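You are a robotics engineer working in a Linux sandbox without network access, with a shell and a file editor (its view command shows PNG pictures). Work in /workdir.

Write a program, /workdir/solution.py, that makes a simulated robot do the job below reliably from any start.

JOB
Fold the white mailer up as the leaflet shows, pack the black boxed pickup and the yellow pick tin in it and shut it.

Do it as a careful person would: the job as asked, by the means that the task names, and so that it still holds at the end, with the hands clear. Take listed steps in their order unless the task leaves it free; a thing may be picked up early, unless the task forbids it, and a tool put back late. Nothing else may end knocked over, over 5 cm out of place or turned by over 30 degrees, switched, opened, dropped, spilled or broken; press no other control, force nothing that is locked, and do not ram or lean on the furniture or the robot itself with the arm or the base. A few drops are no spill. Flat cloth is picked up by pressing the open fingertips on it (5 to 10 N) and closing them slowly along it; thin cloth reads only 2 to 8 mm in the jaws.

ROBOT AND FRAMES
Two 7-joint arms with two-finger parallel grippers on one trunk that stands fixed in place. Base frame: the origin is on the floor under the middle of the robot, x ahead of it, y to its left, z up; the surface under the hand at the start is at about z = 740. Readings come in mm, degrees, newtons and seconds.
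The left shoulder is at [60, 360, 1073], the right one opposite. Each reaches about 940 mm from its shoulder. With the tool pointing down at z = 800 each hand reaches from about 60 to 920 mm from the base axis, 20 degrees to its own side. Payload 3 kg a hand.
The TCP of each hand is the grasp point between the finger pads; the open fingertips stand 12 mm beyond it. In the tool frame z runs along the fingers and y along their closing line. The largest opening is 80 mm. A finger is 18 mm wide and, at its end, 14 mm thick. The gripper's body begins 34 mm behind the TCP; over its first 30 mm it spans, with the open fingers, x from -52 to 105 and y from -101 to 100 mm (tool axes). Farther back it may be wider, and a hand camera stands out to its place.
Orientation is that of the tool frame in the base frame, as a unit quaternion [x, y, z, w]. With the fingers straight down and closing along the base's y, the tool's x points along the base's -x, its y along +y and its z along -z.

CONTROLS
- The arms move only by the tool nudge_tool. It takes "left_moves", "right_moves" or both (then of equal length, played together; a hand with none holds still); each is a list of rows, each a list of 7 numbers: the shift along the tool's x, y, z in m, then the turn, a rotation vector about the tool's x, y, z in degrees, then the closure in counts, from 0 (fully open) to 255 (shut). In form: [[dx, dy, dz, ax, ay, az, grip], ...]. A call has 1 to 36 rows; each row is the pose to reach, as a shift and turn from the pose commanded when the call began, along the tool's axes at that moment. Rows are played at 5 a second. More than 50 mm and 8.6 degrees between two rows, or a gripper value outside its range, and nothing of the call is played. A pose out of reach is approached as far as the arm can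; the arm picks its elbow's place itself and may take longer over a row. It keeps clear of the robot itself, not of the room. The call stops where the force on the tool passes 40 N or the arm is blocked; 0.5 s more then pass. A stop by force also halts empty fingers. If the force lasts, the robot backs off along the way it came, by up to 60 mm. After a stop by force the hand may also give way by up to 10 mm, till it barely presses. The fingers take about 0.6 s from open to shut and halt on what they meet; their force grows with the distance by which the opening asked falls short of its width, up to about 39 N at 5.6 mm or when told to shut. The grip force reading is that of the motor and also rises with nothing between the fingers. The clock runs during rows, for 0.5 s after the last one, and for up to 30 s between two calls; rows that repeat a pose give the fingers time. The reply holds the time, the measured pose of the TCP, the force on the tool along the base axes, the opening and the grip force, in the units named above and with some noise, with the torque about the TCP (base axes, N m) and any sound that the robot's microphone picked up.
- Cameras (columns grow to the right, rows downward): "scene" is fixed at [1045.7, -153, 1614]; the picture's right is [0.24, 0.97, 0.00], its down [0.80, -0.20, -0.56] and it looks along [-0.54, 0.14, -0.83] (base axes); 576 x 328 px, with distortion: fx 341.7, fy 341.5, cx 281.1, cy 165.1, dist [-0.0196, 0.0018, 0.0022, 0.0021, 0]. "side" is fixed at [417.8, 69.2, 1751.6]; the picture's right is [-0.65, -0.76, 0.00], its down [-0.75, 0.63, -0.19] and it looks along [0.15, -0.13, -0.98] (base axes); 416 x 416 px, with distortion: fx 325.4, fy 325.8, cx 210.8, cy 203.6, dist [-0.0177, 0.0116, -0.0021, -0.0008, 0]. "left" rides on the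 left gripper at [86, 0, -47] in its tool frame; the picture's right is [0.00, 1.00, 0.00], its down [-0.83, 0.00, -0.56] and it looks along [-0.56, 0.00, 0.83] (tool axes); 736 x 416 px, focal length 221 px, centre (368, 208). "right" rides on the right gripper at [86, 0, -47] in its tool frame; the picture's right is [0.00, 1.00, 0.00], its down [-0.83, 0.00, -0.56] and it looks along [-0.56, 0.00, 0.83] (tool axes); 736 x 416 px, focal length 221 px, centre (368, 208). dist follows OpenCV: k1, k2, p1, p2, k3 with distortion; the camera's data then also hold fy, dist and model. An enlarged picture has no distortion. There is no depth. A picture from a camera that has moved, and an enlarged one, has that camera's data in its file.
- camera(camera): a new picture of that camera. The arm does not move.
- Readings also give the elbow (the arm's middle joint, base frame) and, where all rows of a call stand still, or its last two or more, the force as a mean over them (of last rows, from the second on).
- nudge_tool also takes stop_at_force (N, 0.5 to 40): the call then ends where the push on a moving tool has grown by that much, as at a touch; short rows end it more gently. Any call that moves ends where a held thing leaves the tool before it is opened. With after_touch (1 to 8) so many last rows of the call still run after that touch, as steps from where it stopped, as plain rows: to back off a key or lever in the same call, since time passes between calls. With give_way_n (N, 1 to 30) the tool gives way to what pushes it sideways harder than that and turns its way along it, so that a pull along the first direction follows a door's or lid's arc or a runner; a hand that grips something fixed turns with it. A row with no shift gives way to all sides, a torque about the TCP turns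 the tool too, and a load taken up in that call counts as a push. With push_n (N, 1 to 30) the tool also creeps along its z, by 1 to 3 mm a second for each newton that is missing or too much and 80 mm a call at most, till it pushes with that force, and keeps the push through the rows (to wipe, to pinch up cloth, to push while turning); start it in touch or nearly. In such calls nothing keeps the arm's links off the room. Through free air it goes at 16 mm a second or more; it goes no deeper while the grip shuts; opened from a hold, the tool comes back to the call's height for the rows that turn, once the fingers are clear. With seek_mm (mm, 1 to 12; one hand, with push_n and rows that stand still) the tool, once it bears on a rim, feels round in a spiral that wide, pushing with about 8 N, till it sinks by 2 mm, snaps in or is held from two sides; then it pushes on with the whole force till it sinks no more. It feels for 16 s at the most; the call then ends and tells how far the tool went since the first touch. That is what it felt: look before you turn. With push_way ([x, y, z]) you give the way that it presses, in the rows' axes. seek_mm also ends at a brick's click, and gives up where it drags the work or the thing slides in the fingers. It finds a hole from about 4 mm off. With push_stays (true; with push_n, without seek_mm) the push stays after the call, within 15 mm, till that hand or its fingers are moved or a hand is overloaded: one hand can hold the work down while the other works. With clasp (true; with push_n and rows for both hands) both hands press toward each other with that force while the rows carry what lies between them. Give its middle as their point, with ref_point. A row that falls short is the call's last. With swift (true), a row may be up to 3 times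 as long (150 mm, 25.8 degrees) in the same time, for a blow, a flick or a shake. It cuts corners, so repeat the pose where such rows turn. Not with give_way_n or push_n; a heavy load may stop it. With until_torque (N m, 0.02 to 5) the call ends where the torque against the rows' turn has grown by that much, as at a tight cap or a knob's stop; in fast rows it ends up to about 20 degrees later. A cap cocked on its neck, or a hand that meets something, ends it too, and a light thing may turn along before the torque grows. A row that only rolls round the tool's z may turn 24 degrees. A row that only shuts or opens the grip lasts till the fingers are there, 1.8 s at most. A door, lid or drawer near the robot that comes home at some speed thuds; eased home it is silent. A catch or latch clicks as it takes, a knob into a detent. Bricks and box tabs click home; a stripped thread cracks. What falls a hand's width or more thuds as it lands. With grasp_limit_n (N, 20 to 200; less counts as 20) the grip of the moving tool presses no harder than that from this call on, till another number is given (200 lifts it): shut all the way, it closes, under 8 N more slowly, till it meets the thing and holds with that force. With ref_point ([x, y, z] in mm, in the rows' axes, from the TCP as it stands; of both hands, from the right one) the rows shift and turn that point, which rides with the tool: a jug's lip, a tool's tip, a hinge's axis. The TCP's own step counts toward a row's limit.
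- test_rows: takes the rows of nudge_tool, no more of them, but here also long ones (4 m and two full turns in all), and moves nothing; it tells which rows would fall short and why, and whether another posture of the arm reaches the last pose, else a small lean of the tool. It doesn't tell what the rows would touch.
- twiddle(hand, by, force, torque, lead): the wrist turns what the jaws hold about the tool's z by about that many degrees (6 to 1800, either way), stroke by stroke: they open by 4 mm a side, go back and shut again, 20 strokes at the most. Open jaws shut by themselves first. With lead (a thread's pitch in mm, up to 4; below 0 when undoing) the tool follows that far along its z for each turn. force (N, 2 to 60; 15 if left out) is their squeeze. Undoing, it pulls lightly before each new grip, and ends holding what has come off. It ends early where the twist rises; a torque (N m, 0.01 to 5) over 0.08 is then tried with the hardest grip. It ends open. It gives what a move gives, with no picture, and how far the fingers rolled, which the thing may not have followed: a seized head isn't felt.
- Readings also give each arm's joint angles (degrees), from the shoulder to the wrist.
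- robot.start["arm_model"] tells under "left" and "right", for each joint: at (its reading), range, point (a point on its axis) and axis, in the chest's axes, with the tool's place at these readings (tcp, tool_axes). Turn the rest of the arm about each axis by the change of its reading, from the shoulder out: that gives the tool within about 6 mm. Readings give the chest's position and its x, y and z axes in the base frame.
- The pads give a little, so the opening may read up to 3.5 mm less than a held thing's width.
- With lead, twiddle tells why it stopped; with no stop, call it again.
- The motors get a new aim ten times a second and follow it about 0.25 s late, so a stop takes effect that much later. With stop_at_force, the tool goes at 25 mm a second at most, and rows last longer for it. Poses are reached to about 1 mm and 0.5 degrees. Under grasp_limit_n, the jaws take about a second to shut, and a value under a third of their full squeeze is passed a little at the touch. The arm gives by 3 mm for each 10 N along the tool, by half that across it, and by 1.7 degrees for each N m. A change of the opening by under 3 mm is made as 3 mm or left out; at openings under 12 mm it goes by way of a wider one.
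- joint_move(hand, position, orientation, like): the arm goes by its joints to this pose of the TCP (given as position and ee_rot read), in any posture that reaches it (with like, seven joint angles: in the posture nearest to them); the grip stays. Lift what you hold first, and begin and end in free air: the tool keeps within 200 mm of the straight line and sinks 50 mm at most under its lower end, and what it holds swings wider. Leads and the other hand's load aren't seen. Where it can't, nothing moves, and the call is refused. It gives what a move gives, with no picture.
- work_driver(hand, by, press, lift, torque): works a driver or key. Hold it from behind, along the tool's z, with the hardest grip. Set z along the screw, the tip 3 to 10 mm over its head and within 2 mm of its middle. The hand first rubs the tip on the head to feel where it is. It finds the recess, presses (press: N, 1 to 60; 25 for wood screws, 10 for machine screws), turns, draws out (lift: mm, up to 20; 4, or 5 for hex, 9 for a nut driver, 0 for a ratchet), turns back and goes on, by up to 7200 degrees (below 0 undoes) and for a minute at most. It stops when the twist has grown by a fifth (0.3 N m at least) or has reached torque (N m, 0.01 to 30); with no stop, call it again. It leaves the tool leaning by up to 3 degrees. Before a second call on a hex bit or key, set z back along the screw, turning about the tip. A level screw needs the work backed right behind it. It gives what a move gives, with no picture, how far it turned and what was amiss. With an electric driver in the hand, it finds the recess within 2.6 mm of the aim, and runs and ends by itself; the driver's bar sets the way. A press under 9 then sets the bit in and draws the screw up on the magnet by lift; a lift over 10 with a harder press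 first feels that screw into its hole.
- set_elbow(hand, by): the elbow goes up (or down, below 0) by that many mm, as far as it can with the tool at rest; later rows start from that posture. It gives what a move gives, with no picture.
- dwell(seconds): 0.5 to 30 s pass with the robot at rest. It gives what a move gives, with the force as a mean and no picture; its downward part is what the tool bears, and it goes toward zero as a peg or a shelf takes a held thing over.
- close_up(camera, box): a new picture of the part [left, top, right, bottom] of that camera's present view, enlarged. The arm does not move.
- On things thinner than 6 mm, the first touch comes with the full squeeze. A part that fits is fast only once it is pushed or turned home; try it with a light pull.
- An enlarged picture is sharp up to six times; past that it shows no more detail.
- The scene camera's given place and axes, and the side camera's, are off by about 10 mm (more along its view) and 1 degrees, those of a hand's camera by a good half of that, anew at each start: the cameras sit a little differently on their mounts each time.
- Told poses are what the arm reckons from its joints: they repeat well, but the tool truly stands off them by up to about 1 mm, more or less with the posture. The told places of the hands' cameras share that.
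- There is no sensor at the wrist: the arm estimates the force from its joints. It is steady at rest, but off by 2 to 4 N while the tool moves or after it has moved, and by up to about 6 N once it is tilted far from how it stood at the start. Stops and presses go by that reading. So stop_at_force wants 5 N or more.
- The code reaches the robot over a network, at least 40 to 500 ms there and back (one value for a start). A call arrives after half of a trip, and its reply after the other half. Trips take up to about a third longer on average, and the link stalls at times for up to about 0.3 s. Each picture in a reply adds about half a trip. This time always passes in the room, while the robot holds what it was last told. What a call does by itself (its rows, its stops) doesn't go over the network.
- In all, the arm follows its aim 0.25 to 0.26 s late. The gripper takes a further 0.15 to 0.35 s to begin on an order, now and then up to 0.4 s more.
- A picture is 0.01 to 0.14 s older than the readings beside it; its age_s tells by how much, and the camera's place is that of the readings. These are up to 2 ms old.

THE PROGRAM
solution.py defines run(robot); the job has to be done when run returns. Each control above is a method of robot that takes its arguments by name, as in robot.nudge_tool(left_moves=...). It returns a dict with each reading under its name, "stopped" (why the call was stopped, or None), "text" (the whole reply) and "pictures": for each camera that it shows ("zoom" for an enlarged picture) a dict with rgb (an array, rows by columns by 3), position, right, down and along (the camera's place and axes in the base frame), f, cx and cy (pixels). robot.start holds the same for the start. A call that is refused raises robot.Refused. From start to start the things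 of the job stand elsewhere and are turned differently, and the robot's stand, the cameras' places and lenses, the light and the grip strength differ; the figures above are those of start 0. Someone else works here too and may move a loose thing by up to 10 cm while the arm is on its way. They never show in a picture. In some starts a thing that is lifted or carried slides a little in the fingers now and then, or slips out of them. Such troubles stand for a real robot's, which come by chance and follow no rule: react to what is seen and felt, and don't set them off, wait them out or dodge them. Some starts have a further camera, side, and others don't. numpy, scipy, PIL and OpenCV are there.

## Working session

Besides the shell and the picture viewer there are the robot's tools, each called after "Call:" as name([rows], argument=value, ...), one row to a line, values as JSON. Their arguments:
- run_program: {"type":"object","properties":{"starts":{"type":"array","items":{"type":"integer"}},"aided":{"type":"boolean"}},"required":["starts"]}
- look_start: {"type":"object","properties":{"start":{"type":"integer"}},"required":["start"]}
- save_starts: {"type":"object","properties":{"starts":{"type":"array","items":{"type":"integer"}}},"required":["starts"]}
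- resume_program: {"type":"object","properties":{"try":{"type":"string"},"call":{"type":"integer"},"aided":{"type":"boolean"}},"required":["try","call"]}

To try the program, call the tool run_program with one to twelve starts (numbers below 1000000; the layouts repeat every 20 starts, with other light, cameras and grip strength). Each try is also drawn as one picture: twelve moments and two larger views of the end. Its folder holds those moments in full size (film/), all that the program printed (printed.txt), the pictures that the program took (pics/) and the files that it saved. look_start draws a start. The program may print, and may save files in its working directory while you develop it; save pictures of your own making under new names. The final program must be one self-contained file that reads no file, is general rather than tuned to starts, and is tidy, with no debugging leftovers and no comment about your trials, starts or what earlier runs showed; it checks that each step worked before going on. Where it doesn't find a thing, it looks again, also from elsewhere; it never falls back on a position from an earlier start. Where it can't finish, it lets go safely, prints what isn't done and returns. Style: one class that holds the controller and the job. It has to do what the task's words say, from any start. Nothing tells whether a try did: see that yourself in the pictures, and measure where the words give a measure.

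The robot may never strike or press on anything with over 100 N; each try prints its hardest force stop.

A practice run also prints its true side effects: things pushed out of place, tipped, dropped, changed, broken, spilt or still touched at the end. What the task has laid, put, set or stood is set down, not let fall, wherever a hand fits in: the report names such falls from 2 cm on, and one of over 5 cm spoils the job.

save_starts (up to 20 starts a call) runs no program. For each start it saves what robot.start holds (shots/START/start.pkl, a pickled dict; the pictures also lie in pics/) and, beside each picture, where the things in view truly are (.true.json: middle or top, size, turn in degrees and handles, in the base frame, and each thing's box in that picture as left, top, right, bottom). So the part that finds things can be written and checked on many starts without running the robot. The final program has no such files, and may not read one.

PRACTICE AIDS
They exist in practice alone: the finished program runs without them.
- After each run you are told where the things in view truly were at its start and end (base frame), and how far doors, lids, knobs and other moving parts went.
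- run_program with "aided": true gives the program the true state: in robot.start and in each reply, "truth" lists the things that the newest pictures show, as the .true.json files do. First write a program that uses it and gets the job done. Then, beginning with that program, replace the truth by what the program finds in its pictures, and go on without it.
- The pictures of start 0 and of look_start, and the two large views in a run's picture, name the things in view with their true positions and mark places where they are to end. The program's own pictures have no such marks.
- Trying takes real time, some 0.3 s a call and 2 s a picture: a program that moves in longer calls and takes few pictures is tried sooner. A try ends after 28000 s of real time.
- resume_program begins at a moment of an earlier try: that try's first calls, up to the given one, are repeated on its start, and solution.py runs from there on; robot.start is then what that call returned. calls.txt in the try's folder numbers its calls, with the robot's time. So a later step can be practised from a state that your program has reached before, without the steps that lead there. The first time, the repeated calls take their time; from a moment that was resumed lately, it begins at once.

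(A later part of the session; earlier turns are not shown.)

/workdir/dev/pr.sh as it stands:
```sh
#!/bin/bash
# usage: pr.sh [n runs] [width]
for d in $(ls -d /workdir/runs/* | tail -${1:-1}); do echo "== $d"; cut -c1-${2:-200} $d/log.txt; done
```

```bash
cd /workdir; cat dev/lib.py
```

```text
import numpy as np, cv2, time, pickle
from scipy.spatial.transform import Rotation as Rot
from scipy.optimize import least_squares
np.set_printoptions(precision=1,suppress=True,linewidth=160)
DRY=False; UP=np.array([0,0,1.]); TH=2.7; I=np.interp
H=('left','right'); OTHER={'left':'right','right':'left'}; SIDE={'left':-1,'right':1}; HANDOF={-1:'left',1:'right'}
def V(u,v,w=0): return np.array([u,v,w],float)
def unit(v): return np.asarray(v,float)/np.linalg.norm(v)
def cross(a,b): return np.array([a[1]*b[2]-a[2]*b[1],a[2]*b[0]-a[0]*b[2],a[0]*b[1]-a[1]*b[0]])
def sin(a): return np.sin(np.radians(a))
def cos(a): return np.cos(np.radians(a))
def rot(ax,deg): return cv2.Rodrigues(unit(ax)*np.radians(deg))[0]
def rotvec(R): return Rot.from_matrix(R).as_rotvec(degrees=True)
def lean(toward,deg): return rot(cross(UP,toward),deg)
def aim(x): return np.column_stack([unit(x),cross(-UP,unit(x)),-UP])
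def counts(width): return float(np.clip(255*(1-width/80),0,255))
def corner(R,d,width=0):
    "point of the fingertips (tool axes) that leads along d"
    k=R.T@d; return np.array([8.7*np.clip(k[0]*30,-1,1),(13.5+width/2)*np.clip(k[1]*30,-1,1),11.6])
class Arm:
    def __init__(s,side):
        s.side=side; y=360.*side
        s.pt=np.array([[60,y,1073],[60,y,1073],[60,y,1389],[142.5,y,1389],[60,y,1773],[60,y,1773],[-28,y,1880.]])
        s.ax=np.array([[0,0,-side],[0,1,0]]*3+[[0,0,-side]],float)
        s.tcp=np.array([-28,y,1980.]); s.rng=np.array([[-164,164],[-99,99],[-164,164],[6,174],[-164,164],[-33,179],[-209,119.]])
        L=np.linspace
        s.balls=[(3,L([142.5,y,1389],[60,y,1480],3),60),(4,L([60,y,1480],[60,y,1560],3),55),(4,L([60,y-side*60,1600],[60,y-side*85,1773],6),45),
                 (5,L([60,y,1773],[-28,y,1773],3),52),(5,L([-28,y,1735],[-28,y,1800],2),45),(6,L([-28,y,1830],[-28,y,1870],2),45)]
        s.rad=np.concatenate([[r]*len(p) for i,p,r in s.balls]); s.fore=np.concatenate([[i<5]*len(p) for i,p,r in s.balls])
    def fk(s,q,balls=False):
        R=np.eye(3); t=np.zeros(3); P=[]; A=[]; T=[]
        for pt,ax,a in zip(s.pt,s.ax,np.radians(q)):
            Ri=cv2.Rodrigues(ax*a)[0]; P.append(R@pt+t); A.append(R@ax); t=t+R@(pt-Ri@pt); R=R@Ri; T.append((R,t))
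        if balls: return R@s.tcp+t,R,np.vstack([p@T[i][0].T+T[i][1] for i,p,r in s.balls])
        return R@s.tcp+t,R,np.array(P),np.array(A)
    def swivel(s,P):
        d=unit(P[4]-P[0]); e=P[3]-P[0]; up=unit(UP-d*d[2]); out=cross(up,d)*s.side
        return np.degrees(np.arctan2(e@out,e@up))
    def step(s,q,p1,R1):
        for _ in range(3):
            p,R,P,A=s.fk(q); J=np.vstack([np.cross(A,p-P).T/1000,A.T*0.3])
            e=np.r_[(p1-p)/1000,0.3*cv2.Rodrigues(R1@R.T)[0].ravel()]
            if np.abs(e).max()<2e-4: break
            q=q+np.degrees(J.T@np.linalg.solve(J@J.T+1e-5*np.eye(6),e))
        return q
    def slack(s,q): return np.minimum(q-s.rng[:,0],s.rng[:,1]-q).min()
    def postures(s,p,R):
        "postures that reach a pose, from elbow up to elbow far out"
        az=np.degrees(np.arctan2(p[1]-s.pt[0,1],p[0]-60)); out=[]
        x0=s.pt[0]+V(500*cos(az),500*sin(az),-200); q=np.array([-az*s.side,20,0,125,0,35,0.]); a=s.fk(q)[:2]
        psi=np.degrees(np.arctan2(-R[1,0],-R[0,0])); q[6]=((psi-az)*s.side+225)%360-225; a=s.fk(q)[:2]
        for x in blend(a,(p,R),between(a,(p,R),80,20)): q=s.step(q,*x)
        q0=s.step(q,p,R)
        if np.linalg.norm(s.fk(q0)[0]-p)>2: return []
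        for way in(1,-1):
            q=q0; prev=None
            for i in range(26):
                x,_,P,A=s.fk(q); sw=s.swivel(P); k=q.copy(); k[6]=(k[6]+225)%360-225
                if not -30<sw<80 and i: break
                if s.slack(k)>3 and -30<sw<80 and (not out or min(np.abs(k-o).max() for o,_ in out)>9): out.append((k,sw))
                n=np.linalg.svd(np.vstack([np.cross(A,x-P).T/1000,A.T]))[2][-1]
                n*=np.sign(n@prev) if prev is not None else way*np.sign(n[0]); prev=n; q=s.step(q+14*n,p,R)
        return out
    def ik(s,p,R,swivel=10,margin=4):
        def f(q):
            x,Q,P,_=s.fk(q)
            return np.r_[x-p,4*rotvec(Q@R.T),0.03*(s.swivel(P)-swivel)]
        lo,hi=s.rng[:,0]+margin,s.rng[:,1]-margin
        az=np.degrees(np.arctan2(p[1]-s.pt[0,1],p[0]-60)); psi=np.degrees(np.arctan2(-R[1,0],-R[0,0]))
        q7=((psi-az)*s.side+225)%360-225; best=None
        for j5,j7 in((0,q7),(-50,q7+50),(50,q7-50),(-50,q7+410),(50,q7-410)):
            q=np.array([-az*s.side-swivel,25,swivel,135,j5,35,j7])
            r=least_squares(f,np.clip(q,lo+1,hi-1),bounds=(lo,hi),max_nfev=40,xtol=1e-4,ftol=1e-4)
            e=np.linalg.norm(r.fun[:6]); c=e*20+abs(r.fun[6])/0.03+0.3*abs(r.x[4])+2*np.maximum(0,25-np.minimum(r.x-lo,hi-r.x)).sum()
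            if best is None or c<best[0]: best=(c,r.x,e)
            if c<25: break
        return best[1:]
ARM={'left':Arm(1),'right':Arm(-1)}
HAND=np.array([[-20,20,-103,103,-100,-34],[-32,32,-100,100,-112,-85],[-53,-20,-18,18,-82,-42],[72,112,-15,15,-82,-46],[20,72,-10,10,-95,-70],[-40,40,-40,40,-260,-100],[-25,25,40,90,-155,-115]],float)
def boxes(width):
    w=width/2
    return np.vstack([HAND,[[-10,10,w,w+22,-34,-10],[-10,10,-w-22,-w,-34,-10],[-8.7,8.7,w,w+13.5,-10,11.6],[-8.7,8.7,-w-13.5,-w,-10,11.6]]])
_pts={}
def boxpts(width):
    if round(width) not in _pts:
        out=[]
        for b in boxes(round(width)):
            g=np.stack(np.meshgrid(*[np.linspace(b[2*i],b[2*i+1],max(2,int((b[2*i+1]-b[2*i])/16)+1)) for i in range(3)],indexing='ij'),-1).reshape(-1,3)
            out.append(g[(np.isclose(g,b[::2])|np.isclose(g,b[1::2])).sum(1)>=2])
        _pts[round(width)]=np.vstack(out)
    return _pts[round(width)]
def sdf(B,X):
    d=np.maximum(B[:,::2]-X[:,None],X[:,None]-B[:,1::2])
    return (np.linalg.norm(np.maximum(d,0),axis=2)+np.minimum(d.max(2),0)).min(1)
def gaps(q,width):
    "hand to hand, forearm to the other arm"
    F={h:ARM[h].fk(q[h],True) for h in H}; hh=fa=200
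    if np.linalg.norm(F['left'][0]-F['right'][0])>520: return hh,fa
    for h in H:
        o=OTHER[h]; p,R,S=F[h]; po,Ro,So=F[o]; A=ARM[h]
        hh=min(hh,sdf(boxes(width[o]),(boxpts(width[h])@R.T+p-po)@Ro).min())
        fa=min(fa,(sdf(HAND[:5],(S[A.fore]-po)@Ro)-A.rad[A.fore]).min()+10,(np.linalg.norm(S[A.fore][:,None]-So,axis=2)-A.rad[A.fore][:,None]-A.rad).min())
    return hh,fa
def follow(h,poses):
    "each posture at the first pose, carried through the others"
    A=ARM[h]; out=[]
    for q,sw in A.postures(*poses[0][:2]):
        qs=[q]; ok=True
        for a,b in zip(poses,poses[1:]):
            for x in blend(a,b,between(a,b,60,15)): q=A.step(q,*x)
            qs.append(q); ok&=np.linalg.norm(A.fk(q)[0]-b[0])<2
        if ok: out.append((min(A.slack(k) for k in qs),sw,qs,[A.fk(k,True) for k in qs]))
    return out
def fore(a,b):
    A=ARM['left']; m=999
    for (p,R,S),(po,Ro,So) in((a,b),(b,a)):
        m=min(m,(sdf(HAND[:5],(S[A.fore]-po)@Ro)-A.rad[A.fore]).min()+10,(np.linalg.norm(S[A.fore][:,None]-So,axis=2)-A.rad[A.fore][:,None]-A.rad).min())
    return m
def rate(option,others):
    slack,sw,qs,F=option; gap=min(fore(x,others[i if len(others)==len(F) else -1]) for i,x in enumerate(F))
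    return min(gap-25,3*(slack-4),45)-0.1*abs(sw-20)
def mirror(poly,su=1,sv=1): return [(su*u,sv*v) for u,v in poly]
def both(half): return half+mirror(half[::-1],-1)
def bothv(half): return half+mirror(half[::-1],1,-1)
EAR=[(85,57),(130.5,57),(134.5,61),(134.5,96),(110,109),(85,111)]
PANELS={'base':(None,0,V(0,0),both([(88,-54),(88,54)])),
 'FW':('base',54,V(0,-1),both([(0,-102),(7.4,-105.1),(10.5,-112.5),(85.2,-112.5),(85.2,-54)])),
 'BW':('base',54,V(0,1),both([(85.2,54),(85.2,113)])),
 'lid':('BW',113,V(0,1),both([(77.4,113),(77.4,217)])),
 'TF':('lid',217,V(0,1),both([(72.3,217),(72.3,245),(69,257.5),(59.8,266.7),(47.3,270)]))}
for sg,c in((-1,'L'),(1,'R')):
    e=V(sg,0)
    PANELS.update({c+'FE':('FW',85,e,mirror(EAR,sg,-1)),c+'BE':('BW',85,e,mirror(EAR,sg)),
     c+'LW':('lid',77.4,e,mirror([(77.4,114),(88,116),(100,125),(110,135),(126.5,158),(126.5,193),(77.4,210)],sg)),
     c+'OW':('base',88,e,mirror(bothv([(88,55.3),(147.3,55.3)]),sg)),c+'WT':(c+'OW',147.3,e,mirror(bothv([(147.3,51.3),(154.3,51.3)]),sg)),
     c+'IW':(c+'WT',154.3,e,mirror(bothv([(154.3,51.3),(210.7,48.3)]),sg))})
def frames(angle):
    T={'base':(np.eye(3),np.zeros(3))}
    for k,(par,d,e,poly) in PANELS.items():
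        if par: R,t=T[par]; M=rot(cross(e,UP),angle.get(k,0)); o=d*e+UP*TH/2; T[k]=(R@M,t+R@(o-M@o))
    return T
def fill(poly,step=9):
    P=np.array(poly,float); out=[np.linspace(a,b,int(np.linalg.norm(b-a)/step*1.5)+2)[:-1] for a,b in zip(P,np.roll(P,-1,0))]
    g=np.stack(np.meshgrid(*[np.arange(P[:,i].min()+step/2,P[:,i].max(),step*1.5) for i in(0,1)]),-1).reshape(-1,2)
    out.append(g[[cv2.pointPolygonTest(P.astype(np.float32),tuple(x),False)>0 for x in g]].reshape(-1,2))
    X=np.vstack(out); return np.c_[X,np.full(len(X),TH/2)]
DOTS={k:fill(v[3]) for k,v in PANELS.items()}
def cloud(angle,skip=()):
    T=frames(angle); return np.vstack([DOTS[k]@T[k][0].T+T[k][1] for k in PANELS if k not in skip])
def between(a,b,step=45,astep=8):
    rv=rotvec(a[1].T@b[1]); return int(max(1,np.ceil(np.linalg.norm(b[0]-a[0])/step-1e-6),np.ceil(np.linalg.norm(rv)/astep-1e-6)))
def blend(a,b,n):
    rv=np.radians(rotvec(a[1].T@b[1]))
    return [(a[0]+(b[0]-a[0])*f,a[1]@cv2.Rodrigues(rv*f)[0]) for f in (n if isinstance(n,list) else np.arange(1,n+1)/n)]
class Rig:
    soft=False; stops=clicks=0; packed=False
    def __init__(s,robot):
        s.r=robot; s.T={}; s.angle={}; s.take(robot.start)
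        if 'left_position' not in s.last: s.take(robot.dwell(seconds=0.5))
        s.cmd={h:s.pose(h) for h in H}; s.grip={h:counts(s.last[h+'_width']) if s.last[h+'_width']>4 else 255 for h in H}; s.held=set()
    def take(s,r):
        s.last={**getattr(s,'last',{}),**r}
        if r.get('truth'): s.pivots={}
        for l in r.get('text','').split('\n'):
            if any(x in l.lower() for x in('click','sound','heard','thud','microph')): print('SOUND',l[:100]); s.clicks+=l.count('click')
        for t in r.get('truth',[]):
            k=t['name'].replace('white mailer ',''); s.T[k]=t
            if 'now' in t: k=''.join(w[0] for w in k.split()).upper() if k!='lid' else k; s.angle[k]=t['now']; s.pivots[k]=t['pivot']
        return r
    def pose(s,h): return np.array(s.last[h+'_position'],float),Rot.from_quat(s.last[h+'_ee_rot']).as_matrix()
    def F(s,h): return np.array(s.last[h+'_force'])
    def Q(s,h): return np.array(s.last[h+'_joint angles'],float)
    def q(s,h): return '%s sw=%.0f'%(s.Q(h).round(),ARM[h].swivel(ARM[h].fk(s.Q(h))[2]))
    def width(s): return {h:80*(1-s.grip[h]/255) for h in H}
    def an(s): return ' '.join('%s=%.0f'%(k,v) if abs(v)>10 else '%s=%.1f'%(k,v) for k,v in sorted(s.angle.items()) if abs(v)>0.45)
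    def play(s,step=45,astep=8,left=None,right=None,**kw):
        W={h:w for h,w in(('left',left),('right',right)) if w}; P={h:[] for h in W}; at={h:s.cmd[h] for h in W}
        for i in range(len(next(iter(W.values())))):
            to={h:(np.array(w[i][0],float),at[h][1] if w[i][1] is None else w[i][1]) for h,w in W.items()}
            n=max(between(at[h],to[h],step,astep) for h in W)
            for h,w in W.items():
                if len(w[i])>2 and w[i][2] is not None: s.grip[h]=w[i][2]
            F=list(np.arange(1,n+1)/n)
            for h in W:
                z0,z1=[(boxpts(s.width()[h])@R[2]).min()+p[2]-740 for p,R in(at[h],to[h])]
                if z1<60 and z0-z1>6:
                    F=[0]
                    while F[-1]<1: F.append(min(1,F[-1]+min(1/n,max(6,0.4*(z0+(z1-z0)*F[-1]-20))/(z0-z1))))
                    F=F[1:]
            for h in W: P[h]+=[(*x,s.grip[h]) for x in blend(at[h],to[h],F)]
            at=to
        low=min((boxpts(s.width()[h])@R[2]).min()+p[2] for h in P for p,R,g in P[h])-740
        if low<(-14 if step<=3 or 'push_n' in kw else min(0.5,min((boxpts(s.width()[h])@s.cmd[h][1][2]).min()+s.cmd[h][0][2]-743 for h in P))): raise RuntimeError('too low %.1f'%low)
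        N=len(P[h]); k=again=0; q={h:s.Q(h) for h in H}; worst=np.array([200.,200,200])
        for i in range(N):
            for h in P: q[h]=ARM[h].step(q[h],*P[h][i][:2])
            if i%2==0 or i==N-1: worst=np.minimum(worst,[*gaps(q,s.width()),min(ARM[h].slack(q[h]) for h in P)])
        if (worst<[-1,25,3]).any(): print('TIGHT hands %.0f forearm %.0f joints %.0f'%tuple(worst),*[(h,s.Rb.T@(P[h][-1][0]-s.c)) for h in P])
        if worst[0]<-3 and not DRY: raise RuntimeError('hands would collide')
        while k<N:
            args={}; m=min(36,N-k)
            for h in P:
                for j in range(m):
                    if np.linalg.norm(rotvec(s.cmd[h][1].T@P[h][k+j][1]))>150: m=j; break
            for h in P:
                p0,R0=s.cmd[h]
                args[h+'_moves']=[[*map(float,R0.T@(p-p0)/1000),*map(float,rotvec(R0.T@R)),g] for p,R,g in P[h][k:k+m]]
            s.take(s.r.nudge_tool(**args,**kw)); k+=m
            short=[l for l in s.last['text'].split('\n') if 'out of reach' in l]
            if short: print('SHORT',short[0][-90:],s.q('left'),s.q('right')); raise RuntimeError('short')
            why=s.last['stopped']
            if why and 'left the tool' in why and again<4:
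                print('left-tool',why[:30]); again+=1; k-=m-min(m-1,max(0,int(why.split('row')[1].split()[0])-1))
                for h in P: s.cmd[h]=s.pose(h)
                continue
            if why and 'as much as was asked' not in why:
                s.soft or print('STOP',why[:110])
                s.stops+=1
                if not kw.get('stop_at_force') and not s.soft: raise RuntimeError('stop')
            for h in P: s.cmd[h]=s.pose(h) if why or 'push_n' in kw else P[h][k-1][:2]
            if why: break
        return s.last
    def mv(s,h,way,**kw): return s.play(**{h:way},**kw)
    def pic(s,name,cam,box=None):
        if DRY: return
        r=s.take(s.r.close_up(camera=cam,box=box) if box else s.r.camera(camera=cam))
        pic=r['pictures']['zoom' if box else cam]
        if name: cv2.imwrite(name+'.png',pic['rgb'][:,:,::-1])
        return pic
    def zoom(s,name,cam='scene',at=V(0,20,50),half=170):
        if DRY: return
        p=s.pic(None,cam); d=s.c+s.Rb@at-p['position']; z=d@p['along']; x,y,r=p['cx']+p['f']*(d@p['right'])/z,p['cy']+p['f']*(d@p['down'])/z,p['f']*half/z
        hh,ww=p['rgb'].shape[:2]
        return s.pic(name,cam,[int(max(0,x-r*1.3)),int(max(0,y-r)),int(min(ww,x+r*1.3)),int(min(hh,y+r))])
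    def setbox(s):
        if DRY and hasattr(s,'c'): return
        t=s.T['white mailer']; i=s.T.get('inside'); s.c=np.array([*t['centre'][:2],740.]); s.Rb=rot(UP,t['yaw'])
        T=frames(s.angle); A=[V(0,0)]; B=[s.c]
        for k,p in s.pivots.items():
            par,d,e,_=PANELS[k]
            if k[1:]!='LW': A.append(T[par][0]@(d*e+V(0,{'FE':-83.5,'BE':83.5}.get(k[1:],0),TH/2))+T[par][1]); B.append(p)
        if len(A)>5 and not t['tilt']:
            A=np.array(A)@[1,1j,0]; B=np.array(B)@[1,1j,0]; z=np.vdot(A-A.mean(),B-B.mean()); z/=abs(z); c=B.mean()-z*A.mean()
            s.c=V(c.real,c.imag,740); s.Rb=rot(UP,np.degrees(np.angle(z)))
    def W(s,pt,R,off=(0,0,11.6),grip=None):
        R=s.Rb@R; return (s.c+s.Rb@np.asarray(pt,float)-R@np.array(off,float),R,grip)
    def loc(s,h,off=(0,0,11.6)):
        p,R=s.pose(h); return s.Rb.T@(p+R@np.array(off,float)-s.c)
    def log(s,t,h,off=(0,0,11.6)):
        if DRY: return
        m=s.T['white mailer']; o=OTHER[h]
        print(t,s.loc(h,off),'F',s.Rb.T@s.F(h),s.an(),'| H%.0f'%s.F(o)[2],'| d',(s.Rb.T@(np.array(m['centre'])-s.c)).round(),m['yaw'],m['tilt'] or '')
    def loose(s):
        out=[np.zeros((0,3))]
        for k,a,b in(('black boxed pickup',44,20),('yellow pick tin',22,22)):
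            if k in s.T and np.linalg.norm(s.T[k]['centre']-s.c)>90: out.append(np.array([V(x,y,9) for x in np.linspace(-a,a,8) for y in np.linspace(-b,b,5)])@rot(UP,s.T[k]['yaw']).T+s.T[k]['centre'])
        return np.vstack(out)
    def station(s,h): return np.array([min(s.c[0]+150,620),s.c[1]-300*SIDE[h],860.])
    def route(s,h,q,width,away,back=False):
        "a clear way from posture q to the station; with back, one that also leads back to q"
        A=ARM[h]; p,R=A.fk(q)[:2]; st=s.station(h); X=cloud(s.angle)@s.Rb.T+s.c; X=np.vstack([X[X[:,2]>748],s.loose()]); B=boxes(width)
        Q={OTHER[h]:s.Q(OTHER[h])}; W={**s.width(),h:width}; best=None; a=p+s.Rb@away
        for rise in(90,45,150,230,300):
            for side in(V(0,0),V(0,-SIDE[h]*120),V(max(0,st[0]-a[0]),0),s.Rb@V(SIDE[h]*120,0),s.Rb@V(SIDE[h]*80,-80),s.Rb@V(SIDE[h]*200,0),s.Rb@V(SIDE[h]*300,0)):
                b=np.array([a[0],a[1],max(a[2],740+rise)]); c=b+side
                way=[a,b,c,np.array([st[0],st[1],max(c[2],st[2])]),st]; k=q; cost=0
                path=[z for x,y in zip([p]+way,way) for z,_ in blend((x,R),(y,R),between((x,R),(y,R),30))]
                for z in path:
                    k=Q[h]=A.step(k,z,R); hh,fa=gaps(Q,W); far=np.clip(np.linalg.norm(z-p)/60,0,1)
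                    card=sdf(B,(X-z)@R).min() if len(X) and z[2]<1000 else 99
                    cost=max(cost,far*-min(hh-10*far,fa-30,2*(A.slack(k)-4),card-8*far+2))
                    if best and cost>=best[0]: break
                else:
                    for e in(-1.5,1.5)*back:
                        j=k+e*np.array([1,0,-1,0,0,0,0])
                        for z in path[::-1]+[p]: j=A.step(j,z,R)
                        cost=max(cost,np.abs(j-q).max()-8)
                    if best is None or cost<best[0]: best=(cost,way,k)
                if best[0]<=0.5: return best
        if not back: print('ROUTE',h,'%.0f'%best[0],s.Rb.T@(p-s.c))
        return best
    def park(s,h,away=V(0,0)):
        if h in s.held: s.let(h)
        score,way,q=s.route(h,s.Q(h),s.width()[h],away); s.mv(h,[(x,None) for x in way])
    def enter(s,h,poses,**kw): return s.choose([(h,poses)],**kw)
    def choose(s,ways,away=V(0,0),partner=()):
        "bring a hand to the first pose of one of the ways, in a posture that suits the rest and what the other hand does meanwhile"
        options=[]; jobs={}; L=s.loose()
        if len(L) and max(min(sdf(boxes(80*(1-x[2]/255)),(L-x[0])@x[1]).min() for x in poses) for h,poses in ways)<4: raise RuntimeError('item in the way')
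        for i,(h,poses) in enumerate(ways):
            o=OTHER[h]
            if partner and o not in jobs: jobs[o]=[follow(o,x) for x in partner]
            for a in follow(h,poses):
                if partner: mark=min(max([rate(x,a[3][-1:]) for x in job],default=-99) for job in jobs[o])+0.3*min(3*(a[0]-4),45)-0.1*abs(a[1]-20)
                else: mark=rate(a,[ARM[o].fk(s.Q(o),True)])
                options.append((mark-0.01*abs(poses[0][0][1]+200*SIDE[h]),i,a))
        if not options: raise RuntimeError('no posture')
        best=None
        for mark,i,a in sorted(options,key=lambda x:-x[0])[:6]:
            if best and mark<best[0]: break
            h,poses=ways[i]; cost,way,q=s.route(h,a[2][0],80*(1-poses[0][2]/255),away,True)
            if best is None or mark-3*cost>best[0]: best=(mark-3*cost,i,a,way,q)
        mark,i,a,way,q=best; h,poses=ways[i]; p,R,g=poses[0]; print('enter',i,h,'mark %.0f slack %.0f sw %.0f'%(mark,a[0],a[1]))
        s.take(s.r.joint_move(hand=h,position=[float(x) for x in way[-1]],orientation=[float(x) for x in Rot.from_matrix(R).as_quat()],like=[float(x) for x in q]))
        s.cmd[h]=(way[-1],R); s.mv(h,[(x,R,g) for x in way[-2::-1]+[p]])
        if np.abs(s.Q(h)-a[2][0]).max()>8: print('POSTURE',s.Q(h).round(),a[2][0].round())
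        return i
    def home(s):
        for h in H:
            p,R=s.cmd[h]
            if p[2]>950: s.mv(h,[(s.station(h)+UP*(p[2]-860),R),(s.station(h),R)])
            else: s.park(h)
    def hold(s,h,n=15,rows=3,way=-UP):
        R=s.cmd[h][1]
        s.take(s.r.nudge_tool(**{h+'_moves':[[0,0,0,0,0,0,s.grip[h]]]*rows},push_n=n,push_stays=True,push_way=[float(x) for x in R.T@unit(way)]))
        s.cmd[h]=s.pose(h); s.held.add(h)
    def let(s,h,up=14):
        p,R=s.cmd[h]; s.mv(h,[(p+up*UP,R)]*3,step=5); s.cmd[h]=s.pose(h); s.held.discard(h)
def print(*a):
    with open('log.txt','a') as f: f.write(' '.join(str(x) for x in a)+'\n')
```

```bash
cd /workdir; cat dev/ops.py; cat /tmp/run3.py; cat dev/mk.sh; cat dev/p.sh
```

```text
class O(Rig):
    probe=()
    def press(s,h,pt,R,width,n=13,enter=True,**kw):
        off=V(0,0,11.6); g=counts(width)
        if enter: s.enter(h,[s.W(pt+10*UP,R,off,g)],**kw)
        else: s.mv(h,[s.W(pt+10*UP,R,off,g)])
        s.mv(h,[s.W(pt-2*UP,R,off,g)],step=1.4,stop_at_force=6)
        s.hold(h,n); s.log('press',h,off)
    def things(s):
        return [(np.array([*s.T[k]['centre'][:2],740.]),rot(UP,s.T[k]['yaw']),np.array(d)) for k,d in(('black boxed pickup',[[-44,44,-20,20,-9,9.]]),('yellow pick tin',[[-23,23,-23,23,-9,9.]])) if k in s.T]
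    def drag(s,way,n=8):
        "slide the blank through poses (middle, turn), a hand on each side flap"
        P={}
        for h in H:
            g=SIDE[h]; ways=[(h,[(c+Rb@V(170*g,0,TH+11.6+8*(i==0)),Rb@aim(x),255) for i,(c,Rb) in enumerate(way)]) for x in(V(g,0),V(0,1),V(0,-1))]
            P[h]=ways[s.choose(ways)][1]
            s.mv(h,[(P[h][0][0]-10*UP,*P[h][0][1:])],step=1.4,stop_at_force=5)
            dz=(s.pose(h)[0][2]-P[h][1][0][2])*UP; P[h]=[(p+dz,R,g) for p,R,g in P[h][1:]+P[h][-1:]]
        s.play(**P,step=6,astep=3,push_n=n)
        s.c,s.Rb=way[-1]; s.log('drag',h)
        s.play(**{h:[(s.cmd[h][0]+14*UP,None)]*3 for h in H},step=5)
        for h in H: s.cmd[h]=s.pose(h); s.park(h)
    def square(s,dx=0):
        X=cloud({}); yaw0=np.degrees(np.arctan2(s.Rb[1,0],s.Rb[0,0])); near=(X@s.Rb.T)[:,0].min()+s.c[0]; far=(X@s.Rb.T)[:,0].max()+s.c[0]; best=None
        for y in np.arange(-200,121,10.):
            for bend in(1,0.5,2):
                way=[]; gap=[]
                for t in np.linspace(0,1,7):
                    R=rot(UP,yaw0+(-90-yaw0)*t); Y=X@R.T
                    c=V(min(near+dx*t-Y[:,0].min(),far+max(dx,0)*t-Y[:,0].max()),s.c[1]+(y-s.c[1])*t**bend,740); way.append((c,R))
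                    gap.append(min([sdf(B,(Y+c-p)@Q).min() for p,Q,B in s.things()],default=99))
                mark=min(min(gap[1:])+30,gap[-1],60)-0.1*abs(y+20)-0.02*abs(y-s.c[1])-abs(bend-1)
                if best is None or mark>best[0]: best=(mark,way,gap)
        print('square',best[1][-1][0],np.array(best[2]).round(),'near %.0f far %.0f'%(near,far))
        s.drag(best[1])
    def curl(s,key,o,e,L,turn,d=12,press=21,want=5):
        "one finger holds the card at the crease through o, the other raises the flap of length L"
        L=L*cos(s.angle.get(key,0)); W1=L+d-13; W0=W1+10; W2=W1-3.8; off=lambda w:V(0,-sg*(w/2+13.5),11.6); a0=-np.degrees(2.3/W1); a1=a0+1.7*press*W1/2000
        T=lambda pt,phi,w,g=None:s.W(pt+13.5*sin(max(0,-phi))*UP,lean(-e,phi)@aim(sg*cross(UP,e)),off(w),counts(g or w))
        P0=o-(d+5.5)*e+TH*UP; ways=[]
        for sg in(1,-1): ways+=[(h,[T(P0+8*UP,0,W0),T(P0,turn,W0)]) for h in H]
        i=s.choose(ways); h=ways[i][0]; sg=(1,-1)[i//2]; s.soft=True
        for attempt in range(6):
            P=P0.copy(); s.mv(h,[T(P+8*UP,0,W0)]*2); f0=s.F(h)[2]; n0=s.stops; a=4
            s.mv(h,[T(P-2*UP,0,W0)],step=1.4,stop_at_force=5)
            P[2]=s.loc(h,off(W0))[2]; P1=P+5*e
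            s.mv(h,[T(P-1*UP,a0*.8,W0)]*2+[T(P-1*UP,a0*.8,W0,W1)]*5,step=2)
            s.mv(h,[T(P1-5*UP,a1,W1)]*3,step=1.5); P1=P1-5*np.clip(press/max(s.F(h)[2]-f0,1),0.8,2.2)*UP; P2=P1+1.9*e; w1=s.last[h+'_width']
            s.mv(h,[T(P1,a1,W1)]*2+[T(P1,a1,W1,W2)]*5,step=1.5); g=s.last[h+'_grip_force']; t='g%.0f dw%.1f F%.0f'%(g,w1-s.last[h+'_width'],s.F(h)[2]-f0)
            if s.stops==n0 and (g>=7 or DRY):
                s.mv(h,[T(P2,2,W2)],astep=1.3)
                for x in s.probe:
                    if s.stops>n0: t+=' !'; break
                    s.mv(h,[T(P2,x,W2)],astep=2.5); F=s.Rb.T@s.F(h); t+=' %d:%.1f/%.0f/%.0f,%.0f/%.1f'%(x,s.angle.get(key,0),s.last[h+'_grip_force'],F@e,F[2],s.loc(h,V(0,sg*s.last[h+'_width']/2,11.6))[2]-P[2]+TH-L*sin(s.angle.get(key,0))); a=x*.45
                    if s.angle.get(key,0)<2: break
                if s.stops==n0 and not s.probe: s.mv(h,[T(P2,turn,W2)]*2,astep=2.5); s.wait(5); a=turn*.45; t+=' top %s g%.0f'%(s.an(),s.last[h+'_grip_force'])
            P2[2]=P[2]
            if s.stops==n0: s.mv(h,[T(P2-3*UP,a,W2)],step=2.5,astep=3)
            s.mv(h,[T(P2+3*UP,a,W2)]+[T(P2+3*UP,a,W2,W2+10)]*4+[T(P2+22*UP,a,W2,W2+10)],step=4,astep=3)
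            s.look(); s.expect(**{key:s.angle.get(key,0)*.6+14}); print('curl',key,t,'stops',s.stops-n0,'rest',s.angle.get(key))
            if s.angle.get(key,0)>=want: break
        s.soft=False; s.park(h)
    def curls(s):
        s.curl('TF',V(0,217),V(0,1),53,26)
        s.curl('TF',V(0,217),V(0,1),53,28,12,17,18)
        for g,c in((-1,'L'),(1,'R')): s.curl(c+'IW',V(154.3*g,0),V(g,0),56.4,31,4.5,19); s.curl(c+'IW',V(154.3*g,0),V(g,0),56.4,28,4.5,17,17)
    def arc(s,Q,n,o,R0,a,over,tilt=0,push=0):
        "shut fingers against the flap (crease through o, outward n, edge point Q) turned by a"
        M=rot(cross(n,UP),a); hinge=o+UP*TH/2; E=hinge+M@(Q-hinge); d=M@n
        R=lean(n,tilt)@R0; off=corner(R0,-n); half=8.7 if abs(off[0])>1 else 13.5
        f=-R[:,2]; out=I(a,[15,60],[1,0])*d-I(a,[15,60],[0,1])*(M@UP)
        pt=E-over*(f if a<90-tilt else d)-push*unit(out)
        pt=pt+f*max(0,2.2+2*half*sin(max(tilt,0))-pt[2])
        return s.W(pt,R,off,255)
    def sweep(s,h,f,stops,a0,L,off):
        for a in stops:
            s.mv(h,[f(x) for x in np.linspace(a0,a,int(abs(a-a0)*np.pi/180*L/(4 if a0<20 else 8))+2)[1:]]+[f(a)]*2); a0=a
            s.log('arc%d'%a,h,off)
    def look(s,cam='scene'):
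        if DRY: return s.setbox()
        P={}
        for cam in('scene','left','right'): s.pic(None,cam); P.update(s.pivots)
        s.pivots=P; s.setbox()
    def wait(s,t): s.take(s.r.dwell(seconds=t))
    def clear(s,name,f,A,angles,skip):
        if not DRY: return
        out=[]
        for a in A:
            p,R,g=f(a); best=(99,''); T=frames({**s.angle,**angles(a)})
            for k in PANELS:
                X=((DOTS[k]@T[k][0].T+T[k][1])@s.Rb.T+s.c-p)@R; B=boxes(80*(1-g/255))
                best=min(best,(sdf(B[:-4] if k in skip else B,X).min()-TH/2,k))
            out.append('%d:%.0f%s'%(a,*best))
        print('clear',name,*out)
    def expect(s,**a):
        if DRY: s.angle.update(a)
    def point(s,key,u,v,w=0): R,t=frames(s.angle)[key]; return R@V(u,v,w)+t
    def chain(b,key):
        "the tuck's edge and slope with the crease of key at a, the other creases strained by a push on that edge"
        k=np.array([11.8,11.8,10.8,10]); L=np.array([108,59,104,53.]); G=np.array([.2,.066,.1,.032]); rest=np.array([0]+[b.angle.get(x,0) for x in('BW','lid','TF')]); m=int(key=='BW')
        def f(a,load=1):
            th=rest.copy(); th[m]=a
            for _ in range(12):
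                t=np.cumsum(th); z=np.r_[0,np.cumsum(L*np.exp(1j*np.radians(t)))]; mid=(z[1:]+z[:-1]).real/2
                weight=np.array([G[i:]@(mid[i:]-z[i].real) for i in range(4)])
                arm=(np.conj(z[-1]-z[:-1])*np.exp(1j*np.radians(max(165,t[-1]+75)))).imag
                M=arm*(k[m]*min(a-rest[m],14.4)*load+weight[m]*min(1,a-rest[m]))/arm[m]-weight*min(1,a-rest[m])
                th[m+1:]=(th+rest+np.clip(M/k,-9,14))[m+1:]/2
            return V(0,z[-1].real-54,z[-1].imag+TH/2),t[-1]
        return f,rest[m]
    push=2.5
    def swing(b,key,u):
        at,a0=b.chain(key); n=V(0,1); R0=aim(-n); off=corner(R0,-n); over=at(a0)[0][2]-1.8
        def f(a,load=1,out=0):
            E,t=at(a,load); d=V(0,cos(t),sin(t)); o=I(t,[70,100],[over,max(over,22)])
            return b.W(E+V(u,0)-o*(UP if t<90 else d)+(out-I(E[2],[25,80,130],[b.push,0.5,-0.5] if key=='BW' else [b.push,2,2]))*n,R0,off,255)
        return f,a0,off
    def stroke(b,h,f,stops,a0,off,**kw):
        for a in stops:
            A=[a0]
            while A[-1]!=a: d=I(A[-1],[0,15,25],[0.35,0.8,2.5]); A.append(A[-1]+np.clip(a-A[-1],-d,d) if abs(a-A[-1])>d else a)
            b.mv(h,[f(x,**kw) for x in A[1:]]+[f(a,**kw)]*2); a0=a
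            b.log('arc%d'%a,h,off)
    def front1(b,hh):
        b.look(); h=OTHER[hh]; g=SIDE[h]; f,a0,off=b.swing('FW',30*g); way=[f(0,out=8)]+[f(a) for a in(15,30,45)]
        b.press(hh,V(-35*g,-72,TH),aim(V(0,-1)),50,n=13,partner=[way])
        b.enter(h,way); b.mv(h,[f(0)]*3,step=2); b.log('in',h,off)
        b.stroke(h,f,[25,48],0,off); b.wait(6); b.stroke(h,f,[16],48,off,load=0,out=4); b.expect(FW=22)
        b.mv(h,[f(14,load=0,out=20)],step=8)
        b.park(h); b.park(hh)
    def b2(b,g): return b.swing('BW',-30*g)[0]
    def f2(b,g):
        n=V(0,-1); o=V(0,-54); R0=aim(V(g,0)); Q=V(-62*g,-112.5)
        return lambda a,out=0:b.arc(Q,n,o,R0,a,I(a,[12,30,70,110,165],[11,12,9,11,12]),I(a,[12,25,45,90,130],[0,12,15,5,18]),2-out)
    def side_hold(b,hh):
        b.look(); g=SIDE[hh]; f=b.b2(-g); a0=b.angle.get('BW',0)
        b.press(hh,V(188*g,0,TH),aim(V(g,0)),68,n=15,partner=[[f(a) for a in(a0,70,100,140)],[b.f2(-g)(a) for a in(12,90,140)]])
    def back2(b,hh):
        h=OTHER[hh]; g=SIDE[h]; f,a0,off=b.swing('BW',-30*g)
        b.enter(h,[f(a0,out=8)]+[f(a) for a in(40,70,100,140)]); b.mv(h,[f(a0)]*3,step=2); b.log('in',h,off)
        b.stroke(h,f,[a0+25,138],a0,off)
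        b.over(h,f)
    def over(b,h,back,top=146.5):
        g=SIDE[h]; n=V(0,1); R0=aim(-n); off=corner(R0,-n)
        def f(a,d,l=11): M,t=frames({'BW':a,'lid':l})['lid']; return b.W(M@V(-30*g,113+d,0)+t,R0,off,255)
        b.mv(h,[f(135,104,13),f(133,70),f(135,13,5)],step=8); b.log('slid',h,off)
        for a in(142,top): b.mv(h,[f(a,13,5+(a-135)/4)]*2,step=2); b.log('over%d'%a,h,off)
        b.wait(12); b.mv(h,[f(135,13,5),f(133,70),f(130,104,13)],step=8)
        b.stroke(h,back,[75],130,off,load=0,out=3); b.expect(BW=87,lid=6)
        b.park(h,away=V(0,10,30)); b.look(); print(b.an())
    def front2(b,hh):
        h=OTHER[hh]; g=SIDE[h]; n=V(0,-1); off=corner(aim(V(g,0)),-n); f=b.f2(g); a0=b.angle['FW']; assert a0>12
        b.enter(h,[f(a0,7)]+[f(a) for a in(90,140)])
        b.mv(h,[f(a0)]*2,step=2); b.log('in',h,off)
        b.sweep(h,f,[48,152],a0,58,off); b.wait(12); b.sweep(h,f,[72],152,58,off); b.expect(FW=87)
        b.park(h,away=V(0,-10))
    def earpose(b,key):
        g=1 if key[0]=='R' else -1; e=1 if key[1]=='B' else -1; wall=key[1]+'W'; a0=b.angle[wall]
        def f(a,out=0):
            width=I(a,[0,40],[80,50]) if e>0 else I(a,[40,120],[20,44]); M,t=frames({wall:I(a,[0,30],[a0,85]) if e>0 else a0,key:a})[key]; d=M[:,2]
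            if e>0:
                yaw=I(a,[5,85],[0,90]); x=V(g*cos(yaw),-sin(yaw)); R=lean(x,I(a,[0,25,70,130],[25,22,15,22]))@aim(x); sg=np.sign(R[:,1]@V(g,1))
                r=I(a,[0,10,85,145],[43,43,34,38]); w=I(a,[0,25],[28,31]); k=R.T@d; off=V(0,sg*(width/2+6.75),11.6); out+=8.7*abs(k[0])+6.75*abs(k[1])
            else:
                R=aim(V(0,-1)); sg=-g*np.sign(R[0,1]); w=28
                r=I(a,[0,10,80,90,145],[40,40,42,44,50]); off=V(-8.7,sg*(width/2+13.5),11.6)
                if a>90: r-=17.4; off[0]=8.7
                if a<0: out-=13.5*sin(a)
            return b.W(M@V(g*(85+r),e*(54+w))+t-d*out,R,off,counts(width))
        return f
    def ear(b,key,top=145):
        h=HANDOF[1 if key[0]=='R' else -1]; f=b.earpose(key); wall=key[1]+'W'; w0=b.angle[wall]; off=V(0,0,11.6); a0=int(min(0,b.angle.get(key,0)))
        b.clear(key,lambda a:f(a,10*(a==a0)),[a0,1,20,45,70,90,120,top],lambda a:{key:a,wall:w0},[key])
        b.enter(h,[f(a0,10)]+[f(a) for a in(45,90,top)],away=V(25*SIDE[h],0)); b.log('in',h)
        for a in(50,top): b.mv(h,[f(x) for x in np.linspace(a0,a,(a-a0)//5+2)]+[f(a)],step=5); a0=a; b.log('ear%d'%a,h)
        b.wait(8); b.mv(h,[f(x,2) for x in np.linspace(top,75,8)]); b.expect(**{key:86}); b.log('back',h)
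        b.park(h,away=V(12*SIDE[h],-25*(key[1]=='B')))
    def ears(b,hh):
        c='R' if hh=='left' else 'L'; b.look(); b.ear(c+'BE'); b.look(); b.ear(c+'FE')
    def hold2(b,hh):
        b.look(); g=SIDE[hh]; c='R' if hh=='left' else 'L'
        b.press(hh,V(188*g,0,TH),aim(V(g,0)),68,n=14,partner=[[b.earpose(c+k)(a) for a in(0,45,90,145)] for k in('BE','FE')])
    def rollpose(b,g):
        c='R' if g>0 else 'L'; rest=np.array([b.angle.get(c+k,0) for k in('OW','WT','IW')]); R=aim(V(0,-1)); sg=-g*np.sign(R[0,1]); L=np.array([59.3,7,56.4])
        def bends(a): return np.array([min(a,90),0,0])+np.r_[0,rest[1:]+np.array([8,7])*min(a/14,1)]*(1-max(a-90,0)/165)+np.array([0,90,90])*max(a-90,0)/165
        def at(a):
            t=np.cumsum(bends(a)); z=88+1.35j+(L*np.exp(1j*np.radians(t))).sum(); return V(g*z.real,-3,z.imag),t[-1]
        over=at(0)[0][2]-1.8
        def f(a,out=0):
            E,t=at(a); d=V(g*cos(t),0,sin(t)); n=V(-g*sin(t),0,cos(t)); o=I(t,[60,100,180,250],[over,20,24,14])
            pt=E-o*(UP if t<90 else d)-n*I(t,[60,90],[0,1.35])+V(g,0)*(out-I(E[2],[45,80],[2.3,0])*(t<90))
            width=I(a,[20,120],[12,80]); return b.W(pt+V(g,0)*6.75*I(t,[170,190],[1,-1]),R,V(0,sg*(width/2+6.75),11.6),counts(width))
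        return f,lambda a:dict(zip((c+'OW',c+'WT',c+'IW'),bends(a))),V(0,sg*46.75,11.6)
    def roll(b,hh):
        h=OTHER[hh]; g=SIDE[h]; b.look(); f,angles,off=b.rollpose(g); way=[f(0,8)]+[f(a) for a in(45,90,170,255)]
        b.clear('roll',f,[0,45,90,130,170,210,255],angles,angles(0))
        N=lambda u,v,w=75:b.W(V(g*u,v,w),aim(V(0,-1)),grip=counts(12))
        b.enter(h,[N(178,125)]+way,away=V(g*60,0)); b.mv(h,[N(178,72),N(178,72),N(178,95)],step=6); b.log('nudge',h)
        b.mv(h,[N(245,95),N(245,-3),way[0]]); b.mv(h,[f(0)]*3,step=2); b.log('in',h,off); a0=0
        for a in(14,90,170,210):
            b.mv(h,[f(x) for x in np.linspace(a0,a,(a-a0)//(1 if a<20 else 3)+1)[1:]]+[f(a)]); a0=a; b.log('roll%d'%a,h,off)
        R=b.Rb.T@f(0)[1]; u0=abs(b.loc(h)[0]); T=lambda width,w,u=85:b.W(V(g*u,-3,w),R,grip=counts(width))
        st=lambda t:b.log(t+' w%.1f g%.0f'%(b.last[h+'_width'],b.last[h+'_grip_force']),h); b.clicks=0
        b.mv(h,[T(w,z,I(w,[40,80],[85,u0])) for w,z in((70,32),(56,27),(44,24),(32,23),(20,23),(20,23),(20,23))]); st('close')
        z=lambda:b.loc(h)[2]*(not DRY)+22*DRY
        b.mv(h,[T(8.5,21)]*6); st('pinch')
        for attempt in range(3):
            b.mv(h,[T(8.5,z()-3)]+[T(20,z()-3)]*4+[T(20,z()-8)]*2,step=1.5); st('down')
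            b.mv(h,[T(20,z()-4)]+[T(8.5,z()-4)]*6+[T(8.5,z()-8)]*3,step=1.5); st('pinch')
            b.mv(h,[T(8.5,z()-6)]+[T(22,z()-6)]*4+[T(22,z()-10)]*3,step=1.5); st('press')
            if b.clicks>=2 or DRY: break
        b.mv(h,[T(22,18),T(22,80)],step=10); b.expect(**angles(255)); st('up'); b.park(h)
    def pinch(b,hh,u=68):
        g=-SIDE[hh]; b.look(); c='R' if g>0 else 'L'; R=aim(V(-g,0)); v=-54-40*cos(b.angle['FW']); T=lambda v,w,width:b.W(V(-u*g,v,w),R,grip=counts(width))
        b.enter(hh,[T(v,75,36),T(v,36,36)],partner=[[b.rollpose(g)[0](a) for a in(0,45,90,170,255)],[b.earpose(c+'FE')(a) for a in(0,45,90,145)]] if u>60 else [[b.wingpose(g)(a) for a in(0,90,145)]]); b.mv(hh,[T(v,36,36),T(-55,36,36),T(-55,36,36)],step=10)
        b.mv(hh,[T(-55,36,0)]*6); b.hold(hh,10); b.log('pinch %.1f'%b.last[hh+'_width'],hh); b.expect(FW=89)
    def unpinch(b,hh):
        b.mv(hh,[(*b.pose(hh),counts(30))]*5); b.mv(hh,[(b.pose(hh)[0]+45*UP,None)],step=10); b.cmd[hh]=b.pose(hh); b.held=set(); b.park(hh,away=V(0,-70))
    def shift(b,x):
        b.look(); b.drag([(b.c,b.Rb),(V(x,b.c[1],740),rot(UP,-90))])
    def pack(b,h,name,width,height,at):
        t=b.T[name]; c=np.array([*t['centre'][:2],740.]); R0=lean(V(0,-1),8)@aim(V(0,-1)); ways=[]; shift=V(0,-8*(width<45)); off=V(0,0,11.6)
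        put=lambda w,g:b.W(at+shift+w*UP,R0,off,g)
        for yaw in([t['yaw']-90,t['yaw']+90] if width<45 else [-90]):
            Q=rot(UP,yaw); R=Q@R0; T=lambda w,g:(c+Q@shift+w*UP-R@off,R,g); ways.append((h,[T(60,counts(width+26)),T(height-9,counts(width+26)),T(90,255),put(90,255),put(21.5,255)]))
        del b.T[name]; P=ways[b.choose(ways)][1]; b.mv(h,[P[1]]*2,step=10)
        b.mv(h,[(*P[1][:2],255)]*8,grasp_limit_n=20); print('grip',b.last[h+'_width'],b.last[h+'_grip_force'])
        front=b.W(V(at[0],-60,90),R0,off,255); side=b.W(V(SIDE[h]*200,-60,90),R0,off,255)
        b.mv(h,[P[2],side,front,put(80,255)],step=25); b.mv(h,[put(21.5,255)]*2,step=6); b.log('put',h)
        g=counts(b.last[h+'_width']+8); b.mv(h,[put(21.5,g)]*5,grasp_limit_n=200); b.mv(h,[put(80,g),(*front[:2],g)],step=15); b.park(h); b.look(); print(b.Rb.T@(b.T[name]['centre']-b.c),b.T[name]['yaw'],b.an()); b.packed=True
    def wingpose(b,g):
        key='RLW' if g>0 else 'LLW'; R=lean(V(g,0),70)@aim(V(g,0)); l0=b.angle.get('lid',0)
        def f(a,out=0):
            M,t=frames({'BW':89,'lid':l0+I(a,[0,15,60,120],[0,7,4,-5]),key:a})[key]; d=M[:,2]; k=R.T@d
            return b.W(M@V(g*(77.4+I(a,[0,60,140],[38,38,44])),168)+t-d*(out+8.7*abs(k[0])+13.5*abs(k[1])),R,V(0,0,11.6),255)
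        return f
    def wing(b,h,top=140):
        g=SIDE[h]; key='RLW' if g>0 else 'LLW'; f=b.wingpose(g); a0=0
        b.clear(key,lambda a:f(a,10*(a==a0)),[a0,1,20,45,70,90,120,top],lambda a:{key:a},[key])
        b.enter(h,[f(0,10)]+[f(a) for a in(45,90,top)],away=V(40*g,0)); b.log('in',h)
        for a in(20,50,90,top): b.mv(h,[f(x) for x in np.linspace(a0,a,(a-a0)//5+2)]+[f(a)],step=5); a0=a; b.log('wing%d'%a,h)
        b.wait(8); b.mv(h,[f(x,2) for x in np.linspace(top,70,8)]); b.expect(**{key:84}); b.log('back',h)
        b.park(h,away=V(40*g,0))
    def shut(b):
        l0=b.angle['lid']+b.angle['BW']-90; t0=b.angle['TF']; hinge=b.point('BW',0,113,TH/2); ways=[]
        K=np.array([(l0,t0),(l0+6,t0+20),(l0+6,105),(l0+12,124),(46,124),(60,114),(70,106),(76,96),(90,80)])
        def f(k,up=0):
            l,t=I(k,range(len(K)),K[:,0]),I(k,range(len(K)),K[:,1]); C=hinge+104*V(0,-sin(l),cos(l)); s=l+t; d=V(0,-sin(s),cos(s)); n=V(0,cos(s),sin(s)); width=80
            if s<90: pad=C+d*53+V(0,7,1.35*sin(s))
            elif l<70:
                r=min(46,43/max(-cos(s),.1),75/(sin(s)-cos(s)*sin(l)/cos(l))); pad=C+d*r+1.35*n
                width=min(80,C[1]+(C[2]-pad[2])*sin(l)/cos(l)+1.35/cos(l)+I(t,[90,115],[25,0])*(l<30)-pad[1])
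            else: pad=hinge+26*V(0,-sin(l),cos(l))+1.35*V(0,cos(l),sin(l))-V(0,80)
            return b.W(pad+up*UP,R,V(0,sg*width/2,11.6),counts(width))
        for x in(1,-1): R=aim(V(x,0)); sg=-np.sign(R[1,1]); ways+=[(h,[f(0,8),f(2),f(4),f(8)]) for h in H]
        i=b.choose(ways,away=V(0,0,10)); h=ways[i][0]; R=aim(V((1,-1)[i//2],0)); sg=-np.sign(R[1,1]); a0=0
        for a in(2,3,3.5,4,4.5,5,5.5,6,7,8):
            b.mv(h,[f(x) for x in np.linspace(a0,a,int((a-a0)*16)+1)]+[f(a)]*2,step=3); a0=a; b.pic(None,'scene'); b.log('shut%.1f w%.0f g%.0f'%(a,b.last[h+'_width'],b.last[h+'_grip_force']),h)
            if b.F(h)[2]>22 and a<8: b.mv(h,[f(x) for x in np.linspace(a,3.5,20)]+[f(3.5,70)],step=4); return
        b.wait(6); b.mv(h,[f(8,10),f(8,70)],step=4); b.wait(5); b.look(); b.log('off',h)
        T=lambda w:b.W(V(0,-30,w),R,grip=255); top=b.point('lid',0,217)[2]
        b.mv(h,[T(top+30),T(top+5)]); b.mv(h,[T(57)],step=1.5,stop_at_force=7); b.log('home',h)
        b.wait(6); b.mv(h,[T(75),T(150)],step=5); b.expect(lid=90); b.log('off',h)
        b.park(h,away=V(0,0,30))
def run(robot):
    b=O(robot); b.look(); L,R=H
    A=dict(BW=89,FW=89,LBE=90,LFE=90,RBE=90,RFE=90,LOW=90,LWT=90,LIW=90,RIW=90,ROW=90,RWT=90,TF=18,lid=4.5,LLW=85,RLW=85)
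    if DRY: b.c=V(463,-40,740); b.Rb=rot(UP,-89); b.angle.update(A); b.home()
    for k,v in A.items(): b.angle.setdefault(k,v)
    b.setbox(); b.shut(); b.wait(20)
    b.look(); print(b.an()); b.zoom('end',half=130)
#!/bin/bash
cd /workdir; cat dev/lib.py dev/ops.py - > solution.py; python3 -m py_compile solution.py
#!/bin/bash
# last log without listed keys
sh /workdir/dev/pr.sh 1 ${2:-200} | grep -v '^enter' | sed -E "s/($1)=[^ ]* //g" | grep -v '^    \[\]'
```

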